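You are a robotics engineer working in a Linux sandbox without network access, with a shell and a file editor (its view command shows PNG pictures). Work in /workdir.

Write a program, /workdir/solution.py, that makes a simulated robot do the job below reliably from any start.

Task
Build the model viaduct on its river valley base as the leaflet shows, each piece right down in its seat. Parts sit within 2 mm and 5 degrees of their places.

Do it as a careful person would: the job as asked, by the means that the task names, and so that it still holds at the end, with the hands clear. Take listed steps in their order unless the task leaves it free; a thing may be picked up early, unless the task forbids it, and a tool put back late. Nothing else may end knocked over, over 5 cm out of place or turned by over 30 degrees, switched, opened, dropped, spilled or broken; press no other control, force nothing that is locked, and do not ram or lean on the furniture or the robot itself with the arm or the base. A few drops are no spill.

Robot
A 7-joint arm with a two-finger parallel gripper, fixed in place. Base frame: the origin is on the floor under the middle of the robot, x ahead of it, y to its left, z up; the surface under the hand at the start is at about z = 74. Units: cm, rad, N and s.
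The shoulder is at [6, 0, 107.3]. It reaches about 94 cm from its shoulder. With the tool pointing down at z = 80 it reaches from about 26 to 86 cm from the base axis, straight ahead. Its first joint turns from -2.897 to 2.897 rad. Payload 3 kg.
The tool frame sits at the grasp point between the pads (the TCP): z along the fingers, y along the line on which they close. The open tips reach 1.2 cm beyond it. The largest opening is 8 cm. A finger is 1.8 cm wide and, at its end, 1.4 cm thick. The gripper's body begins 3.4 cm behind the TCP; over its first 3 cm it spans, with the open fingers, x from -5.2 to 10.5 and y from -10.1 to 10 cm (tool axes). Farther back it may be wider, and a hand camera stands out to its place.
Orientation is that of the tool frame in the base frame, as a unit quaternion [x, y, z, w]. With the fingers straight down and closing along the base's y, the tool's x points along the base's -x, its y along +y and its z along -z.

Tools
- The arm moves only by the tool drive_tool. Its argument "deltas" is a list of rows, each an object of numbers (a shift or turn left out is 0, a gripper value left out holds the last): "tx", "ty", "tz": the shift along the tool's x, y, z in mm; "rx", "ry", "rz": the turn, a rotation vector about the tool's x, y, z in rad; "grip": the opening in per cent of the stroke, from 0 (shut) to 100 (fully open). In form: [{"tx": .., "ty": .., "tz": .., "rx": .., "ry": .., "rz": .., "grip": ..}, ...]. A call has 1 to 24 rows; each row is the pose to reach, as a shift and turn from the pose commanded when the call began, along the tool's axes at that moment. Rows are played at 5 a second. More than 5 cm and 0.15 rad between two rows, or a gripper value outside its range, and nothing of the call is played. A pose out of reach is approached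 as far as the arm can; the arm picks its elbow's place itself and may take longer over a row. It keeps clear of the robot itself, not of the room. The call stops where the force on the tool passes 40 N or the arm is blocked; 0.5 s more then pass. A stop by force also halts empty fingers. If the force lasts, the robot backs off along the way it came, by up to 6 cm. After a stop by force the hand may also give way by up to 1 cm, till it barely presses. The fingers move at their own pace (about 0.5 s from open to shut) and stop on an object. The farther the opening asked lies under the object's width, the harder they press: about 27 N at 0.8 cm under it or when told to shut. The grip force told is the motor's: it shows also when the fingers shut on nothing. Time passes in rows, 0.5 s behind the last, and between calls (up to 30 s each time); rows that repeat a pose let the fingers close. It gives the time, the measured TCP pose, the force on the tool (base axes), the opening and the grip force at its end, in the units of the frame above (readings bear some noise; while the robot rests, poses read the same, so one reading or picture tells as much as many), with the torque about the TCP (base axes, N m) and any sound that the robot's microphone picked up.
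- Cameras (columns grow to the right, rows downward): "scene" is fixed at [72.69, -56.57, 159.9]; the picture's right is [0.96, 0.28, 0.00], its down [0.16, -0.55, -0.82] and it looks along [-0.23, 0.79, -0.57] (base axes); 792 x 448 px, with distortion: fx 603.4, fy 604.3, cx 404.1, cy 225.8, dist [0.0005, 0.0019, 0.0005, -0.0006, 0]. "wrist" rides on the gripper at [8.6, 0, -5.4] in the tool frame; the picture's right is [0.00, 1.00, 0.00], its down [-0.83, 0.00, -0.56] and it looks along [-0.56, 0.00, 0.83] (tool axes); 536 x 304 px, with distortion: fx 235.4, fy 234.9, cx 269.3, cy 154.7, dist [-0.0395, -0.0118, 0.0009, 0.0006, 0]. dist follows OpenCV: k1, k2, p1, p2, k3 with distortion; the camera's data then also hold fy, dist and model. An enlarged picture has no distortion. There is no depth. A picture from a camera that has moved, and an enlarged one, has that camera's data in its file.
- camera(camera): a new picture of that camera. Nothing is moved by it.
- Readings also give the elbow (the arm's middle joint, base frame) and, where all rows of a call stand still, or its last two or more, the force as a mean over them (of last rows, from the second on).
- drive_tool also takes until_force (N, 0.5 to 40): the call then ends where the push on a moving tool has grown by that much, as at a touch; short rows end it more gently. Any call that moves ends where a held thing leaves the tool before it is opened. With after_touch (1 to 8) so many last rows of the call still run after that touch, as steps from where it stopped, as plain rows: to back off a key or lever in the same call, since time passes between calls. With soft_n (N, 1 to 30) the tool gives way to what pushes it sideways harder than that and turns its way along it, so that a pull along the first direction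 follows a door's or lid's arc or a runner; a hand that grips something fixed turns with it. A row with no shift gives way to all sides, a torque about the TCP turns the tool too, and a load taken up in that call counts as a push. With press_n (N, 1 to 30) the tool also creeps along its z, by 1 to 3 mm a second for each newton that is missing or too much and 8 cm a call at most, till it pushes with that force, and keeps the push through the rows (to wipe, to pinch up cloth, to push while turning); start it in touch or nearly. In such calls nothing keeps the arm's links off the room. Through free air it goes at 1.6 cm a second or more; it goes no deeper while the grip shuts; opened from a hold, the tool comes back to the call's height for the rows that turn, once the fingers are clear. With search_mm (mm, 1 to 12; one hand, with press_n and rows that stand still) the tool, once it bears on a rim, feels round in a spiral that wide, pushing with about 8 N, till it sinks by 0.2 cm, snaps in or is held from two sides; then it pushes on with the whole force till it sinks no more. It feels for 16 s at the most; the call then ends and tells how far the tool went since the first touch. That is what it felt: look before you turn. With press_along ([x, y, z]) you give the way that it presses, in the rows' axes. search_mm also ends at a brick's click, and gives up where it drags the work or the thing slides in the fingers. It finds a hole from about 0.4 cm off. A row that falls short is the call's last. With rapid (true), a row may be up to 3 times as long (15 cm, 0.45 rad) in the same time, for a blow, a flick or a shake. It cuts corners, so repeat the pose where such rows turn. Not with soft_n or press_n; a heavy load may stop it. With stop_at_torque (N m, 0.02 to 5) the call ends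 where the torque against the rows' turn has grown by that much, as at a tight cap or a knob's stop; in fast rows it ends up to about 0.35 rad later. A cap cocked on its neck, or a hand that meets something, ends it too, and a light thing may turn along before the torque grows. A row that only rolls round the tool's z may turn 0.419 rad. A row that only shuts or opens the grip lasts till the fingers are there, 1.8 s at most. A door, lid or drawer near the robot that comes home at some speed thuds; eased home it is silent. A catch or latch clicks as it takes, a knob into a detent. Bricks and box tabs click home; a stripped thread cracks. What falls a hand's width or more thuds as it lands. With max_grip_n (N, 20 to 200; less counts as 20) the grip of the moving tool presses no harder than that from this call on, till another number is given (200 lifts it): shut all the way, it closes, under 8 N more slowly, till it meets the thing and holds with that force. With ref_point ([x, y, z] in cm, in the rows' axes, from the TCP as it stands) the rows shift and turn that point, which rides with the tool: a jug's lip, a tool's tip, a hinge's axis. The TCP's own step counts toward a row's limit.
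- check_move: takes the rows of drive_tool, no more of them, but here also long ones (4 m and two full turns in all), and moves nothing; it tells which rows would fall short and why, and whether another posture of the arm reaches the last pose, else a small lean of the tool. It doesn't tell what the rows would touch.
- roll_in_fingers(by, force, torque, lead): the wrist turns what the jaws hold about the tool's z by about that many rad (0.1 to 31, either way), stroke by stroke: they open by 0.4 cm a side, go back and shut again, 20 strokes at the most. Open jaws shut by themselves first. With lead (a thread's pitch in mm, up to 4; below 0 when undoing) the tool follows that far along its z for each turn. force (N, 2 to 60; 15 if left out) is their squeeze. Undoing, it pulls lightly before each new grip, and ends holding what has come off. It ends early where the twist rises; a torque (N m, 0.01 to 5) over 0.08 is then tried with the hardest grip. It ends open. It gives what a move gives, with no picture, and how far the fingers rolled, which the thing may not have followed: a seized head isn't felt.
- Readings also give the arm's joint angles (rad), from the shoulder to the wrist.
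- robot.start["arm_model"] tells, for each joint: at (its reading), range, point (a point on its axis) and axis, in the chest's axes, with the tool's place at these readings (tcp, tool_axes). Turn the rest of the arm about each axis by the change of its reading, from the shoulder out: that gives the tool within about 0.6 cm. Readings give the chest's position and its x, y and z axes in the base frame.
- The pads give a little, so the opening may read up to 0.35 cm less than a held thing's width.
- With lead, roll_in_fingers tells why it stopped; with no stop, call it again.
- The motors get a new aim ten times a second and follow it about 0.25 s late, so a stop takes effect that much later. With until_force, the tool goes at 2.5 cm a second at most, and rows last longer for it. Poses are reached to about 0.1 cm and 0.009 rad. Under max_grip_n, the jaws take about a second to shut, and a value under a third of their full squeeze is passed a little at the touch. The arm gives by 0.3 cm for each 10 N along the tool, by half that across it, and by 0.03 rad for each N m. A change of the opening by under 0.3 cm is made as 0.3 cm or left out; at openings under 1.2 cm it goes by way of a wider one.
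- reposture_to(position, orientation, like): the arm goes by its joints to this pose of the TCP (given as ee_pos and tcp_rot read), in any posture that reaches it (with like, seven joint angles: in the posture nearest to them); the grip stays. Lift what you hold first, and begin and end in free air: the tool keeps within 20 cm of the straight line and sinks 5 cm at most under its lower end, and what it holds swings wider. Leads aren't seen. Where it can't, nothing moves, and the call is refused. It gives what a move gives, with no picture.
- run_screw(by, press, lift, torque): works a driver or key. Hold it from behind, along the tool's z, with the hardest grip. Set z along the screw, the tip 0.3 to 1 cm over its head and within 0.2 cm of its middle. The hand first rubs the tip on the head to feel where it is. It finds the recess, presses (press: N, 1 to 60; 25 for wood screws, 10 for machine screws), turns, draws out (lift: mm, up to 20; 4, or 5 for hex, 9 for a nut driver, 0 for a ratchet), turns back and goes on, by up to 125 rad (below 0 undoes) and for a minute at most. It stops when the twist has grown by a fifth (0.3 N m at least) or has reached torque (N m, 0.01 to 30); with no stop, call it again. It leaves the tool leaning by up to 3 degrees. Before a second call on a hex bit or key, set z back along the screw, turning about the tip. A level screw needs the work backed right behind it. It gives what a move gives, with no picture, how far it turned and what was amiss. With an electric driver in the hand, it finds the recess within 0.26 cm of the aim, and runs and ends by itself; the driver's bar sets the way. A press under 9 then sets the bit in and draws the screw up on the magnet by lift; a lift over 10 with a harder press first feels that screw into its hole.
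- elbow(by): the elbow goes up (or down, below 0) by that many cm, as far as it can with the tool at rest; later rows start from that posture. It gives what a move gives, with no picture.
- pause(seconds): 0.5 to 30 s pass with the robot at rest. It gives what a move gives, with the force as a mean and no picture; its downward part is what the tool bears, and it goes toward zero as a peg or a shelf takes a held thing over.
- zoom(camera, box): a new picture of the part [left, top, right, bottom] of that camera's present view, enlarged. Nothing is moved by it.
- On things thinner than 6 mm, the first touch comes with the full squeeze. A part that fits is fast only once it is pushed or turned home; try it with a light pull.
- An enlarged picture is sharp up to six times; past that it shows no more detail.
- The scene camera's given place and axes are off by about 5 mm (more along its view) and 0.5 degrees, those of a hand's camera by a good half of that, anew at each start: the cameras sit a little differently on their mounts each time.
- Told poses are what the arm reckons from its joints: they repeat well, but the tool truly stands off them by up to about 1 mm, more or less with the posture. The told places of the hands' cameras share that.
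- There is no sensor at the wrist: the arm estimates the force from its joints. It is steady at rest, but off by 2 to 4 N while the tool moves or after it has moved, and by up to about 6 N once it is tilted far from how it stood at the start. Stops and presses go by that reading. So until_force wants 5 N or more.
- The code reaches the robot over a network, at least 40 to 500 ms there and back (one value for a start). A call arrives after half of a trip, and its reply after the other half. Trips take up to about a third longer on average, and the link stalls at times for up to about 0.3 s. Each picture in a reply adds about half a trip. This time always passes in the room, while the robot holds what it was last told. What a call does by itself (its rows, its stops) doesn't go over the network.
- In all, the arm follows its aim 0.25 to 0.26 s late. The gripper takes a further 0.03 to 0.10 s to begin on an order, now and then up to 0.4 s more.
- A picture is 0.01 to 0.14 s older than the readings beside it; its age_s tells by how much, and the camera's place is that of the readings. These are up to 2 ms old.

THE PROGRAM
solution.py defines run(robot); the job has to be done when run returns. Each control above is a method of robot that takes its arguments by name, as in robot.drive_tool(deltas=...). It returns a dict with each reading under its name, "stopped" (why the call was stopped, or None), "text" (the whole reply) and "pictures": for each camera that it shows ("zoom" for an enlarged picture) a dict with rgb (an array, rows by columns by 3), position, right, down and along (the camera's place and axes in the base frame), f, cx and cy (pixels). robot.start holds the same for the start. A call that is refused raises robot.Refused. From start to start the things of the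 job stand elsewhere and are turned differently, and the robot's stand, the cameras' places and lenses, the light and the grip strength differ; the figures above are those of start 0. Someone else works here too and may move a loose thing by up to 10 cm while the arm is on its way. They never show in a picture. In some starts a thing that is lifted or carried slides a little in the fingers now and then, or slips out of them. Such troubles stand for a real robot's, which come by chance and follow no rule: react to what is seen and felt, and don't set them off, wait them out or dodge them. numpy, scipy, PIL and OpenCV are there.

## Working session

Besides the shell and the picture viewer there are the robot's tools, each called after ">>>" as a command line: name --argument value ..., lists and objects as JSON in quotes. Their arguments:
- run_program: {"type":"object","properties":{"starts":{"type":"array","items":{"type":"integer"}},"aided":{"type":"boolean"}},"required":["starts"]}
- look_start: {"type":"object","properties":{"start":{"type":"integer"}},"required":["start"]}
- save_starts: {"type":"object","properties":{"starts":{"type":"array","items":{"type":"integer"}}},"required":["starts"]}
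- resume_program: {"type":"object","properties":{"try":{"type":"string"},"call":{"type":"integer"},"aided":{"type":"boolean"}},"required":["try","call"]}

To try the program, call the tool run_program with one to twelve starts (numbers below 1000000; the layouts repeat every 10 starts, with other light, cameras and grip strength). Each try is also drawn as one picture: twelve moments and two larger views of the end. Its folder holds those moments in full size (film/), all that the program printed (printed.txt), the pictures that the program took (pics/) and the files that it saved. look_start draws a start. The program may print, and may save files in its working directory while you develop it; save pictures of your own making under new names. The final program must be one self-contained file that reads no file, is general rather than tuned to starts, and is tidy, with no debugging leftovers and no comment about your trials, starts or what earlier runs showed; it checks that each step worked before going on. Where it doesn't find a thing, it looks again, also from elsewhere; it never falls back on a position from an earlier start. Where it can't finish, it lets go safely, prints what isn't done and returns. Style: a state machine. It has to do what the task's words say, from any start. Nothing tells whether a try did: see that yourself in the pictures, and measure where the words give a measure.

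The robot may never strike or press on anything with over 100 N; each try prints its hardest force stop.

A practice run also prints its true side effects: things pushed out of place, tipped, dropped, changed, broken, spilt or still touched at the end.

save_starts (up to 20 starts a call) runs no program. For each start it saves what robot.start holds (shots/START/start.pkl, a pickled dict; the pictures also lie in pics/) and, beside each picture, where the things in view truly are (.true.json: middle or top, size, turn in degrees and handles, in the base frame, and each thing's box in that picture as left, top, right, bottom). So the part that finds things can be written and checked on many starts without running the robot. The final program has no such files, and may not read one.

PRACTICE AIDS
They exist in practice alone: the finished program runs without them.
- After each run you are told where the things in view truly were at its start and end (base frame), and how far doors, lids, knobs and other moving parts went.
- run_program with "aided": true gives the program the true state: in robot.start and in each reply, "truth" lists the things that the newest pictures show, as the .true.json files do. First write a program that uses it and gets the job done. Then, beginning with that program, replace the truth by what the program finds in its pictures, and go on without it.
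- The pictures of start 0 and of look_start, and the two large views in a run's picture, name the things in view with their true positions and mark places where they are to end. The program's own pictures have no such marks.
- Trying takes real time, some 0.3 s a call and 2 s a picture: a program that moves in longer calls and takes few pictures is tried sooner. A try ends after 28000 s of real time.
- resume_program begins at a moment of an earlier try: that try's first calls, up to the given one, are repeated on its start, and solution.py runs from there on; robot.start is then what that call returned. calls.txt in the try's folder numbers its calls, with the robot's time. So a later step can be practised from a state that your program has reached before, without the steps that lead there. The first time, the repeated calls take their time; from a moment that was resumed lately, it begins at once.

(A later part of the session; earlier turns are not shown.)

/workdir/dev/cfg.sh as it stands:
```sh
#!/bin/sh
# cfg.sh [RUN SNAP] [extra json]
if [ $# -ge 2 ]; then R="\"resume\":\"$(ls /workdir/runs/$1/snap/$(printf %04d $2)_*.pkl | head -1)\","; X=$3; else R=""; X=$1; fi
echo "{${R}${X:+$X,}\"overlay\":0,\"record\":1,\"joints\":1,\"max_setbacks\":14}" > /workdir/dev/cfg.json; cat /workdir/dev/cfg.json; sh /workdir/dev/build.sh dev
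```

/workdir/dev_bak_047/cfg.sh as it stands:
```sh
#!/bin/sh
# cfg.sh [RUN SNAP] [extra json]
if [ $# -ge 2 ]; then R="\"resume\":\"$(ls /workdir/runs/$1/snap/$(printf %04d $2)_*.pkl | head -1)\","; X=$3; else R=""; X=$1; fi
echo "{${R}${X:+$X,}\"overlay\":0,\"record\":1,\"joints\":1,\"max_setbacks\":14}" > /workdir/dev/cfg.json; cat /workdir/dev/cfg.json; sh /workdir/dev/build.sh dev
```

>>> run_program --starts '[100,101,102,103,104,105,106,107,108,109,110,111]'

```text
start 100: the program ran to its end; ended at 767 s after 314 calls; force stops 0; side effects: none; picture: runs/048_start100/film.png
truly, at the start (base frame, cm): river valley base middle [45.3, 58.7, 76.2], turned -52.0 degrees; pier footing middle [53.0, 22.7, 76.1], turned -39.0 degrees; viaduct pier middle [61.0, 29.5, 77.6], turned -39.0 degrees; viaduct abutment middle [66.6, 37.8, 81.9], turned -39.0 degrees; pier footing middle [57.8, 18.8, 76.1], turned -39.0 degrees; viaduct pier middle [67.2, 24.5, 77.6], turned -39.0 degrees; viaduct abutment middle [73.8, 32.0, 81.9], turned -39.0 degrees; viaduct arch middle [4.5, 73.5, 77.9], turned -59.0 degrees; viaduct arch middle [13.5, 78.8, 77.9], turned -59.0 degrees; viaduct arch middle [22.4, 84.1, 77.9], turned -59.0 degrees; ballasted track middle [29.0, 43.1, 75.2], turned -45.0 degrees; brick parapet middle [22.8, 56.7, 76.0], turned -45.0 degrees; brick parapet middle [32.7, 46.8, 76.0], turned -45.0 degrees; brick parapet middle [42.6, 36.9, 76.0], turned -45.0 degrees; brick parapet middle [25.3, 59.3, 76.0], turned -45.0 degrees; brick parapet middle [35.2, 49.4, 76.0], turned -45.0 degrees
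truly, at the end (base frame, cm): river valley base middle [45.3, 58.7, 76.2], turned -52.0 degrees; viaduct abutment middle [36.1, 73.5, 84.9], turned 128.0 degrees; pier footing middle [50.2, 55.7, 76.9], turned -51.0 degrees; viaduct pier middle [50.2, 55.7, 80.6], turned -51.0 degrees; viaduct abutment middle [57.6, 46.3, 84.9], turned -52.0 degrees; viaduct arch middle [40.2, 68.4, 86.4], turned -52.0 degrees; viaduct arch middle [53.6, 51.4, 86.4], turned 128.0 degrees; viaduct arch middle [46.9, 59.9, 86.4], turned -52.0 degrees; ballasted track middle [29.0, 43.1, 75.2], turned -45.0 degrees; brick parapet middle [22.8, 56.7, 76.0], turned -45.0 degrees; brick parapet middle [32.7, 46.8, 76.0], turned -45.0 degrees; brick parapet middle [42.6, 36.9, 76.0], turned -44.0 degrees; brick parapet middle [25.3, 59.3, 76.0], turned -45.0 degrees; brick parapet middle [34.9, 49.0, 76.1], turned -45.0 degrees; brick parapet middle [43.8, 38.3, 75.5], turned -42.0 degrees; lineside hut middle [62.8, 14.8, 76.2], turned -39.0 degrees
built 9 calls 314 clock 766 real 1929 (drop 11/16 z83); 0:the pier footing slipped out; (drop 1/18 z94); 4:the abutment slipped out; (drop 13/21 z101); 7:the arch slipped out

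start 101: the program ran to its end; ended at 692 s after 248 calls; force stops 0; side effects: none; picture: runs/048_start101/film.png
truly, at the start (base frame, cm): river valley base middle [44.2, 58.6, 76.2], turned -50.0 degrees; pier footing middle [51.0, 24.0, 76.1], turned -44.0 degrees; viaduct pier middle [59.6, 30.0, 77.6], turned -44.0 degrees; viaduct abutment middle [66.0, 37.8, 81.9], turned -44.0 degrees; pier footing middle [55.5, 19.7, 76.1], turned -44.0 degrees; viaduct pier middle [65.4, 24.5, 77.6], turned -44.0 degrees; viaduct abutment middle [72.6, 31.4, 81.9], turned -44.0 degrees; viaduct arch middle [5.2, 72.2, 77.9], turned -54.0 degrees; viaduct arch middle [13.6, 78.4, 77.9], turned -54.0 degrees; viaduct arch middle [22.0, 84.6, 77.9], turned -54.0 degrees; ballasted track middle [29.5, 41.9, 75.2], turned -45.0 degrees; brick parapet middle [23.2, 55.5, 76.0], turned -45.0 degrees; brick parapet middle [33.1, 45.6, 76.0], turned -45.0 degrees; brick parapet middle [43.0, 35.7, 76.0], turned -45.0 degrees; brick parapet middle [25.8, 58.0, 76.0], turned -45.0 degrees; brick parapet middle [35.7, 48.1, 76.0], turned -45.0 degrees
truly, at the end (base frame, cm): river valley base middle [44.2, 58.6, 76.2], turned -50.0 degrees; pier footing middle [42.3, 64.0, 76.9], turned -50.0 degrees; viaduct pier middle [42.3, 64.1, 80.6], turned -50.0 degrees; viaduct abutment middle [34.6, 73.2, 84.9], turned 130.0 degrees; pier footing middle [49.1, 55.7, 76.9], turned -50.0 degrees; viaduct pier middle [49.2, 55.7, 80.6], turned -50.0 degrees; viaduct abutment middle [56.8, 46.6, 84.9], turned -50.0 degrees; viaduct arch middle [32.2, 63.1, 80.3], turned -45.0 degrees; viaduct arch middle [38.8, 68.2, 86.4], turned -50.0 degrees; viaduct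 arch middle [22.0, 84.5, 77.9], turned -54.0 degrees; ballasted track middle [29.5, 41.9, 75.2], turned -45.0 degrees; brick parapet middle [23.2, 55.5, 76.0], turned -45.0 degrees; brick parapet middle [33.1, 45.6, 76.0], turned -45.0 degrees; brick parapet middle [43.0, 35.7, 76.0], turned -45.0 degrees; brick parapet middle [25.8, 58.0, 76.0], turned -45.0 degrees; brick parapet middle [35.7, 48.1, 76.0], turned -45.0 degrees
built 7 calls 248 clock 691 real 1857 (drop 4/16 z85); 1:the pier footing slipped out; (drop 12/17 z101); 6:the arch slipped out; (drop 2/21 z92); 7:the arch slipped out; 7:no arch can be taken

start 102: the program ran to its end; ended at 114 s after 49 calls; force stops 0; side effects: none; picture: runs/048_start102/film.png
truly, at the start (base frame, cm): river valley base middle [44.6, 60.1, 76.2], turned -41.0 degrees; pier footing middle [50.1, 22.7, 76.1], turned -42.0 degrees; viaduct pier middle [58.5, 28.9, 77.6], turned -42.0 degrees; viaduct abutment middle [64.6, 36.9, 81.9], turned -42.0 degrees; pier footing middle [54.7, 18.5, 76.1], turned -42.0 degrees; viaduct pier middle [64.4, 23.5, 77.6], turned -42.0 degrees; viaduct abutment middle [71.4, 30.7, 81.9], turned -42.0 degrees; viaduct arch middle [6.4, 68.5, 77.9], turned -40.0 degrees; viaduct arch middle [13.1, 76.4, 77.9], turned -40.0 degrees; viaduct arch middle [19.9, 84.4, 77.9], turned -40.0 degrees; ballasted track middle [29.4, 42.0, 75.2], turned -39.0 degrees; brick parapet middle [21.7, 54.9, 76.0], turned -39.0 degrees; brick parapet middle [32.6, 46.1, 76.0], turned -39.0 degrees; brick parapet middle [43.5, 37.3, 76.0], turned -39.0 degrees; brick parapet middle [24.0, 57.7, 76.0], turned -39.0 degrees; brick parapet middle [34.9, 48.9, 76.0], turned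 -39.0 degrees
truly, at the end (base frame, cm): river valley base middle [44.6, 60.1, 76.2], turned -41.0 degrees; pier footing middle [41.8, 65.1, 76.9], turned -41.0 degrees; viaduct pier middle [58.5, 28.9, 77.6], turned -42.0 degrees; viaduct abutment middle [64.6, 36.9, 81.9], turned -42.0 degrees; pier footing middle [49.0, 27.7, 76.2], turned -27.0 degrees; viaduct pier middle [64.4, 23.5, 77.6], turned -42.0 degrees; viaduct abutment middle [71.4, 30.7, 81.9], turned -42.0 degrees; viaduct arch middle [6.4, 68.5, 77.9], turned -40.0 degrees; viaduct arch middle [13.1, 76.4, 77.9], turned -40.0 degrees; viaduct arch middle [19.9, 84.4, 77.9], turned -40.0 degrees; ballasted track middle [29.4, 42.0, 75.2], turned -39.0 degrees; brick parapet middle [21.7, 54.9, 76.0], turned -39.0 degrees; brick parapet middle [32.6, 46.1, 76.0], turned -39.0 degrees; brick parapet middle [43.5, 37.3, 76.0], turned -39.0 degrees; brick parapet middle [24.0, 57.7, 76.0], turned -39.0 degrees; brick parapet middle [34.9, 48.9, 76.0], turned -39.0 degrees
built 1 calls 49 clock 114 real 355 (drop 7/19 z86); 1:the pier footing slipped out; 1:no pier footing can be taken

start 103: the program ran to its end; ended at 819 s after 328 calls; force stops 0; side effects: none; picture: runs/048_start103/film.png
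truly, at the start (base frame, cm): river valley base middle [44.4, 58.6, 76.2], turned -47.0 degrees; pier footing middle [52.0, 26.1, 76.1], turned -48.0 degrees; viaduct pier middle [61.0, 31.5, 77.6], turned -48.0 degrees; viaduct abutment middle [67.9, 38.7, 81.9], turned -48.0 degrees; pier footing middle [56.1, 21.5, 76.1], turned -48.0 degrees; viaduct pier middle [66.3, 25.5, 77.6], turned -48.0 degrees; viaduct abutment middle [74.1, 31.9, 81.9], turned -48.0 degrees; viaduct arch middle [4.7, 70.9, 77.9], turned -48.0 degrees; viaduct arch middle [12.4, 77.9, 77.9], turned -48.0 degrees; viaduct arch middle [20.1, 84.9, 77.9], turned -48.0 degrees; ballasted track middle [29.3, 43.7, 75.2], turned -46.0 degrees; brick parapet middle [23.4, 57.5, 76.0], turned -46.0 degrees; brick parapet middle [33.1, 47.3, 76.0], turned -46.0 degrees; brick parapet middle [42.8, 37.2, 76.0], turned -46.0 degrees; brick parapet middle [26.1, 59.9, 76.0], turned -46.0 degrees; brick parapet middle [35.7, 49.8, 76.0], turned -46.0 degrees
truly, at the end (base frame, cm): river valley base middle [44.4, 58.6, 76.2], turned -47.0 degrees; pier footing middle [42.3, 63.9, 76.9], turned -47.0 degrees; viaduct pier middle [42.3, 63.9, 80.6], turned -48.0 degrees; viaduct abutment middle [34.2, 72.7, 84.9], turned 133.0 degrees; pier footing middle [49.6, 56.0, 76.9], turned -47.0 degrees; viaduct pier middle [49.6, 56.0, 80.6], turned -47.0 degrees; viaduct abutment middle [57.6, 47.2, 84.9], turned -48.0 degrees; viaduct arch middle [38.6, 67.9, 86.4], turned -47.0 degrees; viaduct arch middle [53.3, 52.0, 86.4], turned -47.0 degrees; viaduct arch middle [54.5, 40.1, 79.1], turned -67.0 degrees; ballasted track middle [29.3, 43.7, 75.2], turned -46.0 degrees; brick parapet middle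 [23.4, 57.5, 76.0], turned -46.0 degrees; brick parapet middle [33.1, 47.3, 76.0], turned -46.0 degrees; brick parapet middle [42.8, 37.2, 76.0], turned -46.0 degrees; brick parapet middle [26.1, 59.9, 76.0], turned -46.0 degrees; brick parapet middle [35.7, 49.8, 76.0], turned -46.0 degrees
built 8 calls 328 clock 818 real 1904 1:the pier footing slipped out; (drop 2/17 z97); 4:the abutment slipped out; (drop 3/36 z100); 5:the abutment slipped out; (drop 5/17 z93); 6:the arch slipped out; 8:the arch slipped out; 8:the arch slipped out; 8:no arch can be taken

start 104: the program ran to its end; ended at 713 s after 303 calls; force stops 0; side effects: none; picture: runs/048_start104/film.png
truly, at the start (base frame, cm): river valley base middle [45.0, 59.3, 76.2], turned -50.0 degrees; pier footing middle [52.2, 21.7, 76.1], turned -36.0 degrees; viaduct pier middle [59.9, 28.9, 77.6], turned -36.0 degrees; viaduct abutment middle [65.2, 37.4, 81.9], turned -36.0 degrees; pier footing middle [57.3, 18.1, 76.1], turned -36.0 degrees; viaduct pier middle [66.4, 24.2, 77.6], turned -36.0 degrees; viaduct abutment middle [72.6, 32.0, 81.9], turned -36.0 degrees; viaduct arch middle [0.8, 75.9, 77.9], turned -63.0 degrees; viaduct arch middle [10.1, 80.6, 77.9], turned -63.0 degrees; viaduct arch middle [19.3, 85.4, 77.9], turned -63.0 degrees; ballasted track middle [28.1, 43.9, 75.2], turned -49.0 degrees; brick parapet middle [22.8, 57.8, 76.0], turned -49.0 degrees; brick parapet middle [32.0, 47.3, 76.0], turned -49.0 degrees; brick parapet middle [41.2, 36.7, 76.0], turned -49.0 degrees; brick parapet middle [25.5, 60.2, 76.0], turned -49.0 degrees; brick parapet middle [34.7, 49.6, 76.0], turned -49.0 degrees
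truly, at the end (base frame, cm): river valley base middle [45.0, 59.4, 76.2], turned -50.0 degrees; pier footing middle [43.1, 64.8, 76.9], turned -50.0 degrees; viaduct pier middle [43.2, 64.8, 80.6], turned -50.0 degrees; viaduct abutment middle [35.5, 73.9, 84.9], turned 130.0 degrees; pier footing middle [50.1, 56.5, 76.9], turned -50.0 degrees; viaduct pier middle [50.1, 56.5, 80.6], turned -50.0 degrees; viaduct abutment middle [57.7, 47.4, 84.9], turned -50.0 degrees; viaduct arch middle [39.7, 68.9, 86.4], turned -50.0 degrees; viaduct arch middle [53.6, 52.3, 86.4], turned -50.0 degrees; viaduct arch middle [46.6, 60.6, 86.4], turned 130.0 degrees; ballasted track middle [28.1, 43.8, 75.2], turned -49.0 degrees; brick parapet middle [22.8, 56.6, 75.5], turned -37.0 degrees; brick parapet middle [32.0, 47.3, 76.0], turned -49.0 degrees; brick parapet middle [41.2, 36.7, 76.0], turned -49.0 degrees; brick parapet middle [25.2, 59.1, 75.5], turned -31.0 degrees; brick parapet middle [34.7, 49.6, 76.0], turned -49.0 degrees
built 9 calls 303 clock 712 real 1736 (drop 2/18 z85); 0:the pier footing slipped out; (drop 3/18 z100); 4:the abutment slipped out; (drop 8/17 z101); 8:the arch slipped out

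start 105: the program ran to its end; ended at 140 s after 49 calls; force stops 0; side effects: none; picture: runs/048_start105/film.png
truly, at the start (base frame, cm): river valley base middle [45.1, 57.9, 76.2], turned -40.0 degrees; pier footing middle [51.9, 25.2, 76.1], turned -46.0 degrees; viaduct pier middle [60.7, 31.0, 77.6], turned -46.0 degrees; viaduct abutment middle [67.3, 38.5, 81.9], turned -46.0 degrees; pier footing middle [56.2, 20.8, 76.1], turned -46.0 degrees; viaduct pier middle [66.2, 25.3, 77.6], turned -46.0 degrees; viaduct abutment middle [73.7, 32.0, 81.9], turned -46.0 degrees; viaduct arch middle [7.0, 73.6, 77.9], turned -54.0 degrees; viaduct arch middle [15.3, 79.7, 77.9], turned -54.0 degrees; viaduct arch middle [23.7, 85.9, 77.9], turned -54.0 degrees; ballasted track middle [28.0, 43.3, 75.2], turned -46.0 degrees; brick parapet middle [21.9, 57.0, 76.0], turned -46.0 degrees; brick parapet middle [31.7, 47.0, 76.0], turned -46.0 degrees; brick parapet middle [41.5, 37.0, 76.0], turned -46.0 degrees; brick parapet middle [24.5, 59.5, 76.0], turned -46.0 degrees; brick parapet middle [34.3, 49.5, 76.0], turned -46.0 degrees
truly, at the end (base frame, cm): river valley base middle [45.1, 57.9, 76.2], turned -40.0 degrees; pier footing middle [41.9, 57.5, 77.0], turned 139.0 degrees; viaduct pier middle [60.7, 31.0, 77.6], turned -46.0 degrees; viaduct abutment middle [67.3, 38.5, 81.9], turned -46.0 degrees; pier footing middle [42.2, 62.9, 76.9], turned -39.0 degrees; viaduct pier middle [66.2, 25.3, 77.6], turned -46.0 degrees; viaduct abutment middle [73.7, 32.0, 81.9], turned -46.0 degrees; viaduct arch middle [7.0, 73.6, 77.9], turned -54.0 degrees; viaduct arch middle [15.3, 79.7, 77.9], turned -54.0 degrees; viaduct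 arch middle [23.7, 85.9, 77.9], turned -54.0 degrees; ballasted track middle [28.0, 43.3, 75.2], turned -46.0 degrees; brick parapet middle [21.9, 57.0, 76.0], turned -46.0 degrees; brick parapet middle [31.7, 47.0, 76.0], turned -46.0 degrees; brick parapet middle [41.5, 37.0, 76.0], turned -46.0 degrees; brick parapet middle [24.5, 59.5, 76.0], turned -46.0 degrees; brick parapet middle [34.3, 49.5, 76.0], turned -46.0 degrees
built 1 calls 49 clock 139 real 351 (drop 11/15 z83); 0:the pier footing slipped out; 1:no pier footing can be taken

start 106: the program ran to its end; ended at 727 s after 298 calls; force stops 0; side effects: none; picture: runs/048_start106/film.png
truly, at the start (base frame, cm): river valley base middle [44.6, 59.4, 76.2], turned -41.0 degrees; pier footing middle [49.9, 24.9, 76.1], turned -47.0 degrees; viaduct pier middle [58.8, 30.4, 77.6], turned -47.0 degrees; viaduct abutment middle [65.6, 37.8, 81.9], turned -47.0 degrees; pier footing middle [54.1, 20.3, 76.1], turned -47.0 degrees; viaduct pier middle [64.3, 24.5, 77.6], turned -47.0 degrees; viaduct abutment middle [71.9, 31.1, 81.9], turned -47.0 degrees; viaduct arch middle [6.7, 72.3, 77.9], turned -50.0 degrees; viaduct arch middle [14.6, 79.0, 77.9], turned -50.0 degrees; viaduct arch middle [22.6, 85.8, 77.9], turned -50.0 degrees; ballasted track middle [29.0, 43.1, 75.2], turned -45.0 degrees; brick parapet middle [22.8, 56.7, 76.0], turned -45.0 degrees; brick parapet middle [32.7, 46.8, 76.0], turned -45.0 degrees; brick parapet middle [42.6, 36.9, 76.0], turned -45.0 degrees; brick parapet middle [25.3, 59.3, 76.0], turned -45.0 degrees; brick parapet middle [35.2, 49.4, 76.0], turned -45.0 degrees
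truly, at the end (base frame, cm): river valley base middle [44.6, 59.5, 76.2], turned -41.0 degrees; pier footing middle [41.8, 64.5, 76.9], turned -41.0 degrees; viaduct pier middle [41.9, 64.5, 80.6], turned -41.0 degrees; viaduct abutment middle [32.9, 72.4, 84.9], turned 139.0 degrees; pier footing middle [50.0, 57.4, 76.9], turned -42.0 degrees; viaduct pier middle [50.0, 57.3, 80.6], turned -42.0 degrees; viaduct abutment middle [58.9, 49.5, 84.9], turned -41.0 degrees; viaduct arch middle [37.8, 68.1, 86.4], turned -42.0 degrees; viaduct arch middle [45.9, 60.9, 86.4], turned -41.0 degrees; viaduct arch middle [54.0, 53.8, 86.4], turned 139.0 degrees; ballasted track middle [29.0, 43.1, 75.2], turned -45.0 degrees; brick parapet middle [22.8, 56.7, 76.0], turned -45.0 degrees; brick parapet middle [32.7, 46.8, 76.0], turned -45.0 degrees; brick parapet middle [42.6, 36.9, 76.0], turned -45.0 degrees; brick parapet middle [25.3, 59.3, 76.0], turned -45.0 degrees; brick parapet middle [35.2, 49.4, 76.0], turned -45.0 degrees
built 9 calls 298 clock 726 real 1738 (drop 6/19 z88); 2:the pier slipped out; (drop 5/16 z96); 6:the arch slipped out; (drop 10/17 z101); 8:the arch slipped out

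start 107: the program ran to its end; ended at 368 s after 182 calls; force stops 0; side effects: none; picture: runs/048_start107/film.png
truly, at the start (base frame, cm): river valley base middle [45.9, 58.3, 76.2], turned -40.0 degrees; pier footing middle [52.1, 25.2, 76.1], turned -45.0 degrees; viaduct pier middle [60.8, 31.1, 77.6], turned -45.0 degrees; viaduct abutment middle [67.3, 38.7, 81.9], turned -45.0 degrees; pier footing middle [56.5, 20.9, 76.1], turned -45.0 degrees; viaduct pier middle [66.5, 25.5, 77.6], turned -45.0 degrees; viaduct abutment middle [73.8, 32.2, 81.9], turned -45.0 degrees; viaduct arch middle [7.5, 69.0, 77.9], turned -47.0 degrees; viaduct arch middle [15.1, 76.1, 77.9], turned -47.0 degrees; viaduct arch middle [22.7, 83.2, 77.9], turned -47.0 degrees; ballasted track middle [29.9, 41.8, 75.2], turned -44.0 degrees; brick parapet middle [23.4, 55.2, 76.0], turned -44.0 degrees; brick parapet middle [33.5, 45.5, 76.0], turned -44.0 degrees; brick parapet middle [43.6, 35.8, 76.0], turned -44.0 degrees; brick parapet middle [25.9, 57.8, 76.0], turned -44.0 degrees; brick parapet middle [36.0, 48.1, 76.0], turned -44.0 degrees
truly, at the end (base frame, cm): river valley base middle [45.9, 58.3, 76.2], turned -40.0 degrees; pier footing middle [51.3, 56.4, 76.9], turned -40.0 degrees; viaduct pier middle [43.0, 63.3, 80.6], turned -40.0 degrees; viaduct abutment middle [70.6, 33.3, 76.9], turned -58.0 degrees; pier footing middle [43.0, 63.3, 76.9], turned -40.0 degrees; viaduct pier middle [51.4, 56.4, 80.6], turned -40.0 degrees; viaduct abutment middle [60.5, 48.8, 84.9], turned -40.0 degrees; viaduct arch middle [7.5, 69.0, 77.9], turned -47.0 degrees; viaduct arch middle [15.1, 76.1, 77.9], turned -47.0 degrees; viaduct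 arch middle [60.4, 28.7, 77.9], turned -75.0 degrees; ballasted track middle [29.9, 41.8, 75.2], turned -44.0 degrees; brick parapet middle [23.4, 55.2, 76.0], turned -44.0 degrees; brick parapet middle [33.5, 45.5, 76.0], turned -44.0 degrees; brick parapet middle [43.6, 35.8, 76.0], turned -44.0 degrees; brick parapet middle [25.9, 57.8, 76.0], turned -44.0 degrees; brick parapet middle [36.0, 48.1, 76.0], turned -44.0 degrees
built 5 calls 182 clock 368 real 886 (drop 8/15 z83); 0:the pier footing slipped out; (drop 8/38 z107); 5:the abutment slipped out; 5:no abutment can be taken

start 108: the program ran to its end; ended at 819 s after 384 calls; force stops 0; side effects: none; picture: runs/048_start108/film.png
truly, at the start (base frame, cm): river valley base middle [44.8, 58.1, 76.2], turned -43.0 degrees; pier footing middle [51.8, 24.3, 76.1], turned -44.0 degrees; viaduct pier middle [60.3, 30.4, 77.6], turned -44.0 degrees; viaduct abutment middle [66.7, 38.1, 81.9], turned -44.0 degrees; pier footing middle [56.3, 20.0, 76.1], turned -44.0 degrees; viaduct pier middle [66.1, 24.8, 77.6], turned -44.0 degrees; viaduct abutment middle [73.3, 31.8, 81.9], turned -44.0 degrees; viaduct arch middle [4.8, 70.7, 77.9], turned -50.0 degrees; viaduct arch middle [12.8, 77.4, 77.9], turned -50.0 degrees; viaduct arch middle [20.8, 84.1, 77.9], turned -50.0 degrees; ballasted track middle [28.9, 44.8, 75.2], turned -45.0 degrees; brick parapet middle [22.6, 58.3, 76.0], turned -45.0 degrees; brick parapet middle [32.6, 48.5, 76.0], turned -45.0 degrees; brick parapet middle [42.6, 38.6, 76.0], turned -45.0 degrees; brick parapet middle [25.1, 60.8, 76.0], turned -45.0 degrees; brick parapet middle [35.1, 51.0, 76.0], turned -45.0 degrees
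truly, at the end (base frame, cm): river valley base middle [44.8, 58.1, 76.2], turned -43.0 degrees; pier footing middle [42.2, 63.3, 76.9], turned -43.0 degrees; viaduct pier middle [42.2, 63.3, 80.6], turned 137.0 degrees; viaduct abutment middle [33.5, 71.3, 84.9], turned 137.0 degrees; pier footing middle [50.1, 55.9, 76.9], turned -43.0 degrees; viaduct pier middle [50.2, 55.9, 80.6], turned -43.0 degrees; viaduct arch middle [38.3, 66.9, 86.4], turned -43.0 degrees; viaduct arch middle [54.2, 52.3, 86.4], turned -43.0 degrees; viaduct arch middle [46.2, 59.6, 86.4], turned 137.0 degrees; ballasted track middle [28.9, 44.7, 75.2], turned -45.0 degrees; brick parapet middle [24.2, 54.1, 75.2], turned -45.0 degrees; brick parapet middle [32.6, 48.5, 76.0], turned -45.0 degrees; brick parapet middle [42.6, 38.6, 76.0], turned -45.0 degrees; brick parapet middle [25.2, 60.8, 76.0], turned -45.0 degrees; brick parapet middle [35.1, 51.0, 76.0], turned -45.0 degrees; brick parapet middle [45.1, 41.2, 76.0], turned -45.0 degrees
built 9 calls 384 clock 819 real 1914 (drop 5/18 z85); 1:the pier footing slipped out; (drop 7/18 z88); 2:the pier slipped out; 2:the pier slipped out; 2:the way is blocked; 2:the way is blocked; 2:the way is blocked; (drop 6/16 z101); 8:the arch slipped out; 8:the arch has moved

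start 109: the program ran to its end; ended at 456 s after 196 calls; force stops 0; side effects: none; picture: runs/048_start109/film.png
truly, at the start (base frame, cm): river valley base middle [42.9, 57.8, 76.2], turned -44.0 degrees; pier footing middle [52.4, 25.2, 76.1], turned -43.0 degrees; viaduct pier middle [60.8, 31.4, 77.6], turned -43.0 degrees; viaduct abutment middle [67.0, 39.3, 81.9], turned -43.0 degrees; pier footing middle [56.9, 21.0, 76.1], turned -43.0 degrees; viaduct pier middle [66.7, 26.0, 77.6], turned -43.0 degrees; viaduct abutment middle [73.8, 33.1, 81.9], turned -43.0 degrees; viaduct arch middle [6.6, 71.8, 77.9], turned -53.0 degrees; viaduct arch middle [14.9, 78.1, 77.9], turned -53.0 degrees; viaduct arch middle [23.1, 84.4, 77.9], turned -53.0 degrees; ballasted track middle [29.0, 43.1, 75.2], turned -45.0 degrees; brick parapet middle [22.8, 56.7, 76.0], turned -45.0 degrees; brick parapet middle [32.7, 46.8, 76.0], turned -45.0 degrees; brick parapet middle [42.6, 36.9, 76.0], turned -45.0 degrees; brick parapet middle [25.3, 59.3, 76.0], turned -45.0 degrees; brick parapet middle [35.2, 49.4, 76.0], turned -45.0 degrees
truly, at the end (base frame, cm): river valley base middle [42.9, 57.8, 76.2], turned -44.0 degrees; pier footing middle [40.3, 63.0, 76.9], turned -44.0 degrees; viaduct pier middle [40.3, 63.1, 80.6], turned -44.0 degrees; viaduct abutment middle [45.8, 49.4, 78.7], turned 124.0 degrees; pier footing middle [46.2, 57.5, 77.2], turned -44.0 degrees; viaduct pier middle [43.5, 60.1, 78.0], turned -44.0 degrees; viaduct abutment middle [56.7, 47.3, 84.9], turned -44.0 degrees; viaduct arch middle [6.6, 71.8, 77.9], turned -53.0 degrees; viaduct arch middle [14.9, 78.1, 77.9], turned -53.0 degrees; viaduct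 arch middle [67.1, 26.8, 77.9], turned -103.0 degrees; ballasted track middle [28.9, 43.1, 75.2], turned -45.0 degrees; brick parapet middle [22.8, 56.7, 76.0], turned -45.0 degrees; brick parapet middle [32.6, 46.8, 76.0], turned -45.0 degrees; brick parapet middle [42.5, 36.9, 76.0], turned -45.0 degrees; brick parapet middle [25.3, 59.2, 76.0], turned -45.0 degrees; brick parapet middle [34.2, 48.3, 75.5], turned -43.0 degrees
built 5 calls 196 clock 456 real 1458 1:the pier footing slipped out; (drop 2/18 z88); 2:the pier slipped out; (drop 13/36 z107); 5:the abutment slipped out; 5:no abutment can be taken

start 110: the program ran to its end; ended at 227 s after 132 calls; force stops 0; side effects: none; picture: runs/048_start110/film.png
truly, at the start (base frame, cm): river valley base middle [45.3, 58.7, 76.2], turned -52.0 degrees; pier footing middle [53.0, 22.7, 76.1], turned -39.0 degrees; viaduct pier middle [61.0, 29.5, 77.6], turned -39.0 degrees; viaduct abutment middle [66.6, 37.8, 81.9], turned -39.0 degrees; pier footing middle [57.8, 18.8, 76.1], turned -39.0 degrees; viaduct pier middle [67.2, 24.5, 77.6], turned -39.0 degrees; viaduct abutment middle [73.8, 32.0, 81.9], turned -39.0 degrees; viaduct arch middle [4.5, 73.5, 77.9], turned -59.0 degrees; viaduct arch middle [13.5, 78.8, 77.9], turned -59.0 degrees; viaduct arch middle [22.4, 84.1, 77.9], turned -59.0 degrees; ballasted track middle [29.0, 43.1, 75.2], turned -45.0 degrees; brick parapet middle [22.8, 56.7, 76.0], turned -45.0 degrees; brick parapet middle [32.7, 46.8, 76.0], turned -45.0 degrees; brick parapet middle [42.6, 36.9, 76.0], turned -45.0 degrees; brick parapet middle [25.3, 59.3, 76.0], turned -45.0 degrees; brick parapet middle [35.2, 49.4, 76.0], turned -45.0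 degrees
truly, at the end (base frame, cm): river valley base middle [45.3, 58.7, 76.2], turned -52.0 degrees; pier footing middle [43.5, 64.2, 76.9], turned -52.0 degrees; viaduct pier middle [43.5, 64.2, 80.6], turned -52.0 degrees; viaduct abutment middle [40.0, 75.9, 79.9], turned 174.0 degrees; pier footing middle [50.2, 55.7, 76.9], turned -52.0 degrees; viaduct pier middle [50.3, 55.7, 80.6], turned -52.0 degrees; viaduct abutment middle [57.6, 46.3, 84.9], turned -51.0 degrees; viaduct arch middle [4.5, 73.5, 77.9], turned -59.0 degrees; viaduct arch middle [13.5, 78.8, 77.9], turned -59.0 degrees; viaduct arch middle [22.4, 84.1, 77.9], turned -59.0 degrees; ballasted track middle [29.0, 43.1, 75.2], turned -45.0 degrees; brick parapet middle [22.8, 56.7, 76.0], turned -45.0 degrees; brick parapet middle [32.7, 46.8, 76.0], turned -45.0 degrees; brick parapet middle [42.6, 36.9, 76.0], turned -45.0 degrees; brick parapet middle [25.3, 59.3, 76.0], turned -45.0 degrees; brick parapet middle [35.2, 49.4, 76.0], turned -45.0 degrees
built 5 calls 132 clock 227 real 579 (drop 19/25 z98); 5:the abutment slipped out; 5:no abutment can be taken

start 111: the program ran to its end; ended at 1316 s after 435 calls; force stops 0; side effects: via arch2 is still touched; picture: runs/048_start111/film.png
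truly, at the start (base frame, cm): river valley base middle [44.2, 58.6, 76.2], turned -50.0 degrees; pier footing middle [51.0, 24.0, 76.1], turned -44.0 degrees; viaduct pier middle [59.6, 30.0, 77.6], turned -44.0 degrees; viaduct abutment middle [66.0, 37.8, 81.9], turned -44.0 degrees; pier footing middle [55.5, 19.7, 76.1], turned -44.0 degrees; viaduct pier middle [65.4, 24.5, 77.6], turned -44.0 degrees; viaduct abutment middle [72.6, 31.4, 81.9], turned -44.0 degrees; viaduct arch middle [5.2, 72.2, 77.9], turned -54.0 degrees; viaduct arch middle [13.6, 78.4, 77.9], turned -54.0 degrees; viaduct arch middle [22.0, 84.6, 77.9], turned -54.0 degrees; ballasted track middle [29.5, 41.9, 75.2], turned -45.0 degrees; brick parapet middle [23.2, 55.5, 76.0], turned -45.0 degrees; brick parapet middle [33.1, 45.6, 76.0], turned -45.0 degrees; brick parapet middle [43.0, 35.7, 76.0], turned -45.0 degrees; brick parapet middle [25.8, 58.0, 76.0], turned -45.0 degrees; brick parapet middle [35.7, 48.1, 76.0], turned -45.0 degrees
truly, at the end (base frame, cm): river valley base middle [44.2, 58.6, 76.2], turned -50.0 degrees; pier footing middle [42.2, 64.0, 76.9], turned -50.0 degrees; viaduct pier middle [42.2, 64.1, 80.6], turned -50.0 degrees; viaduct abutment middle [34.6, 73.2, 84.9], turned 130.0 degrees; pier footing middle [49.2, 55.7, 76.9], turned -50.0 degrees; viaduct pier middle [49.2, 55.7, 80.6], turned -50.0 degrees; viaduct abutment middle [56.8, 46.6, 84.9], turned -50.0 degrees; viaduct arch middle [38.8, 68.2, 86.4], turned -50.0 degrees; viaduct arch middle [52.7, 51.6, 86.4], turned -50.0 degrees; viaduct arch middle [63.7, 23.3, 90.0], turned -43.0 degrees; ballasted track middle [29.3, 41.8, 75.2], turned -44.0 degrees; brick parapet middle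 [22.2, 54.4, 75.3], turned -46.0 degrees; brick parapet middle [33.1, 45.6, 76.0], turned -45.0 degrees; brick parapet middle [43.0, 35.7, 76.0], turned -45.0 degrees; brick parapet middle [23.6, 62.7, 75.3], turned -2.0 degrees; brick parapet middle [35.7, 48.1, 76.0], turned -45.0 degrees
built 8 calls 435 clock 1316 real 2736 (drop 11/17 z101); 6:the arch slipped out; (drop 6/20 z101); 7:the arch slipped out; 7:the parapet is not where it was; 7:the parapet is not where it was; 7:the part keeps moving; (drop 11/16 z101); 8:the arch slipped out; 8:the arch is not where it was; 8:the arch could not be gripped; 8:the arch could not be gripped; 8:the arch has moved; 8:the way is blocked; 8:the way is blocked
```

```bash
cd /workdir; ls; sh dev/cfg.sh; cat dev/cfg.json; wc -l dev/*.py; cat dev/build.sh
```

```text
__pycache__
dev
dev_bak_030
dev_bak_039
dev_bak_047
mont.py
old
pics
runs
shots
solution.py
start0
{"overlay":0,"record":1,"joints":1,"max_setbacks":14}
2051 ../solution.py
{"overlay":0,"record":1,"joints":1,"max_setbacks":14}
   284 dev/arm.py
    57 dev/ba.py
   243 dev/bench.py
   633 dev/builder.py
   290 dev/core.py
   317 dev/core_ba.py
   112 dev/devhook.py
     7 dev/hk_cling.py
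    12 dev/hk_dip.py
    19 dev/hk_drop.py
    13 dev/hk_free.py
     4 dev/hk_home.py
    27 dev/hk_rub.py
    27 dev/hk_scatter.py
    23 dev/hk_stress.py
    19 dev/hk_touch.py
    22 dev/hk_tray.py
   216 dev/kit.py
    10 dev/lasts.py
     7 dev/layouts.py
    12 dev/lg.py
    28 dev/mv.py
    13 dev/ortho.py
    12 dev/ov.py
    74 dev/pmodel.py
    19 dev/q.py
    16 dev/rs.py
     9 dev/rv.py
   378 dev/sight.py
    14 dev/slides.py
    21 dev/snap.py
     5 dev/sub.py
    22 dev/sv.py
    15 dev/sv2.py
    41 dev/tools.py
     7 dev/trailer.py
    13 dev/wire.py
  3041 total
#!/bin/sh
# build.sh dev|final
cd /workdir/dev
cat core.py sight.py kit.py arm.py bench.py builder.py > ../solution.py
[ "$1" = final ] || cat trailer.py >> ../solution.py
python3 -m py_compile ../solution.py && wc -l ../solution.py
```

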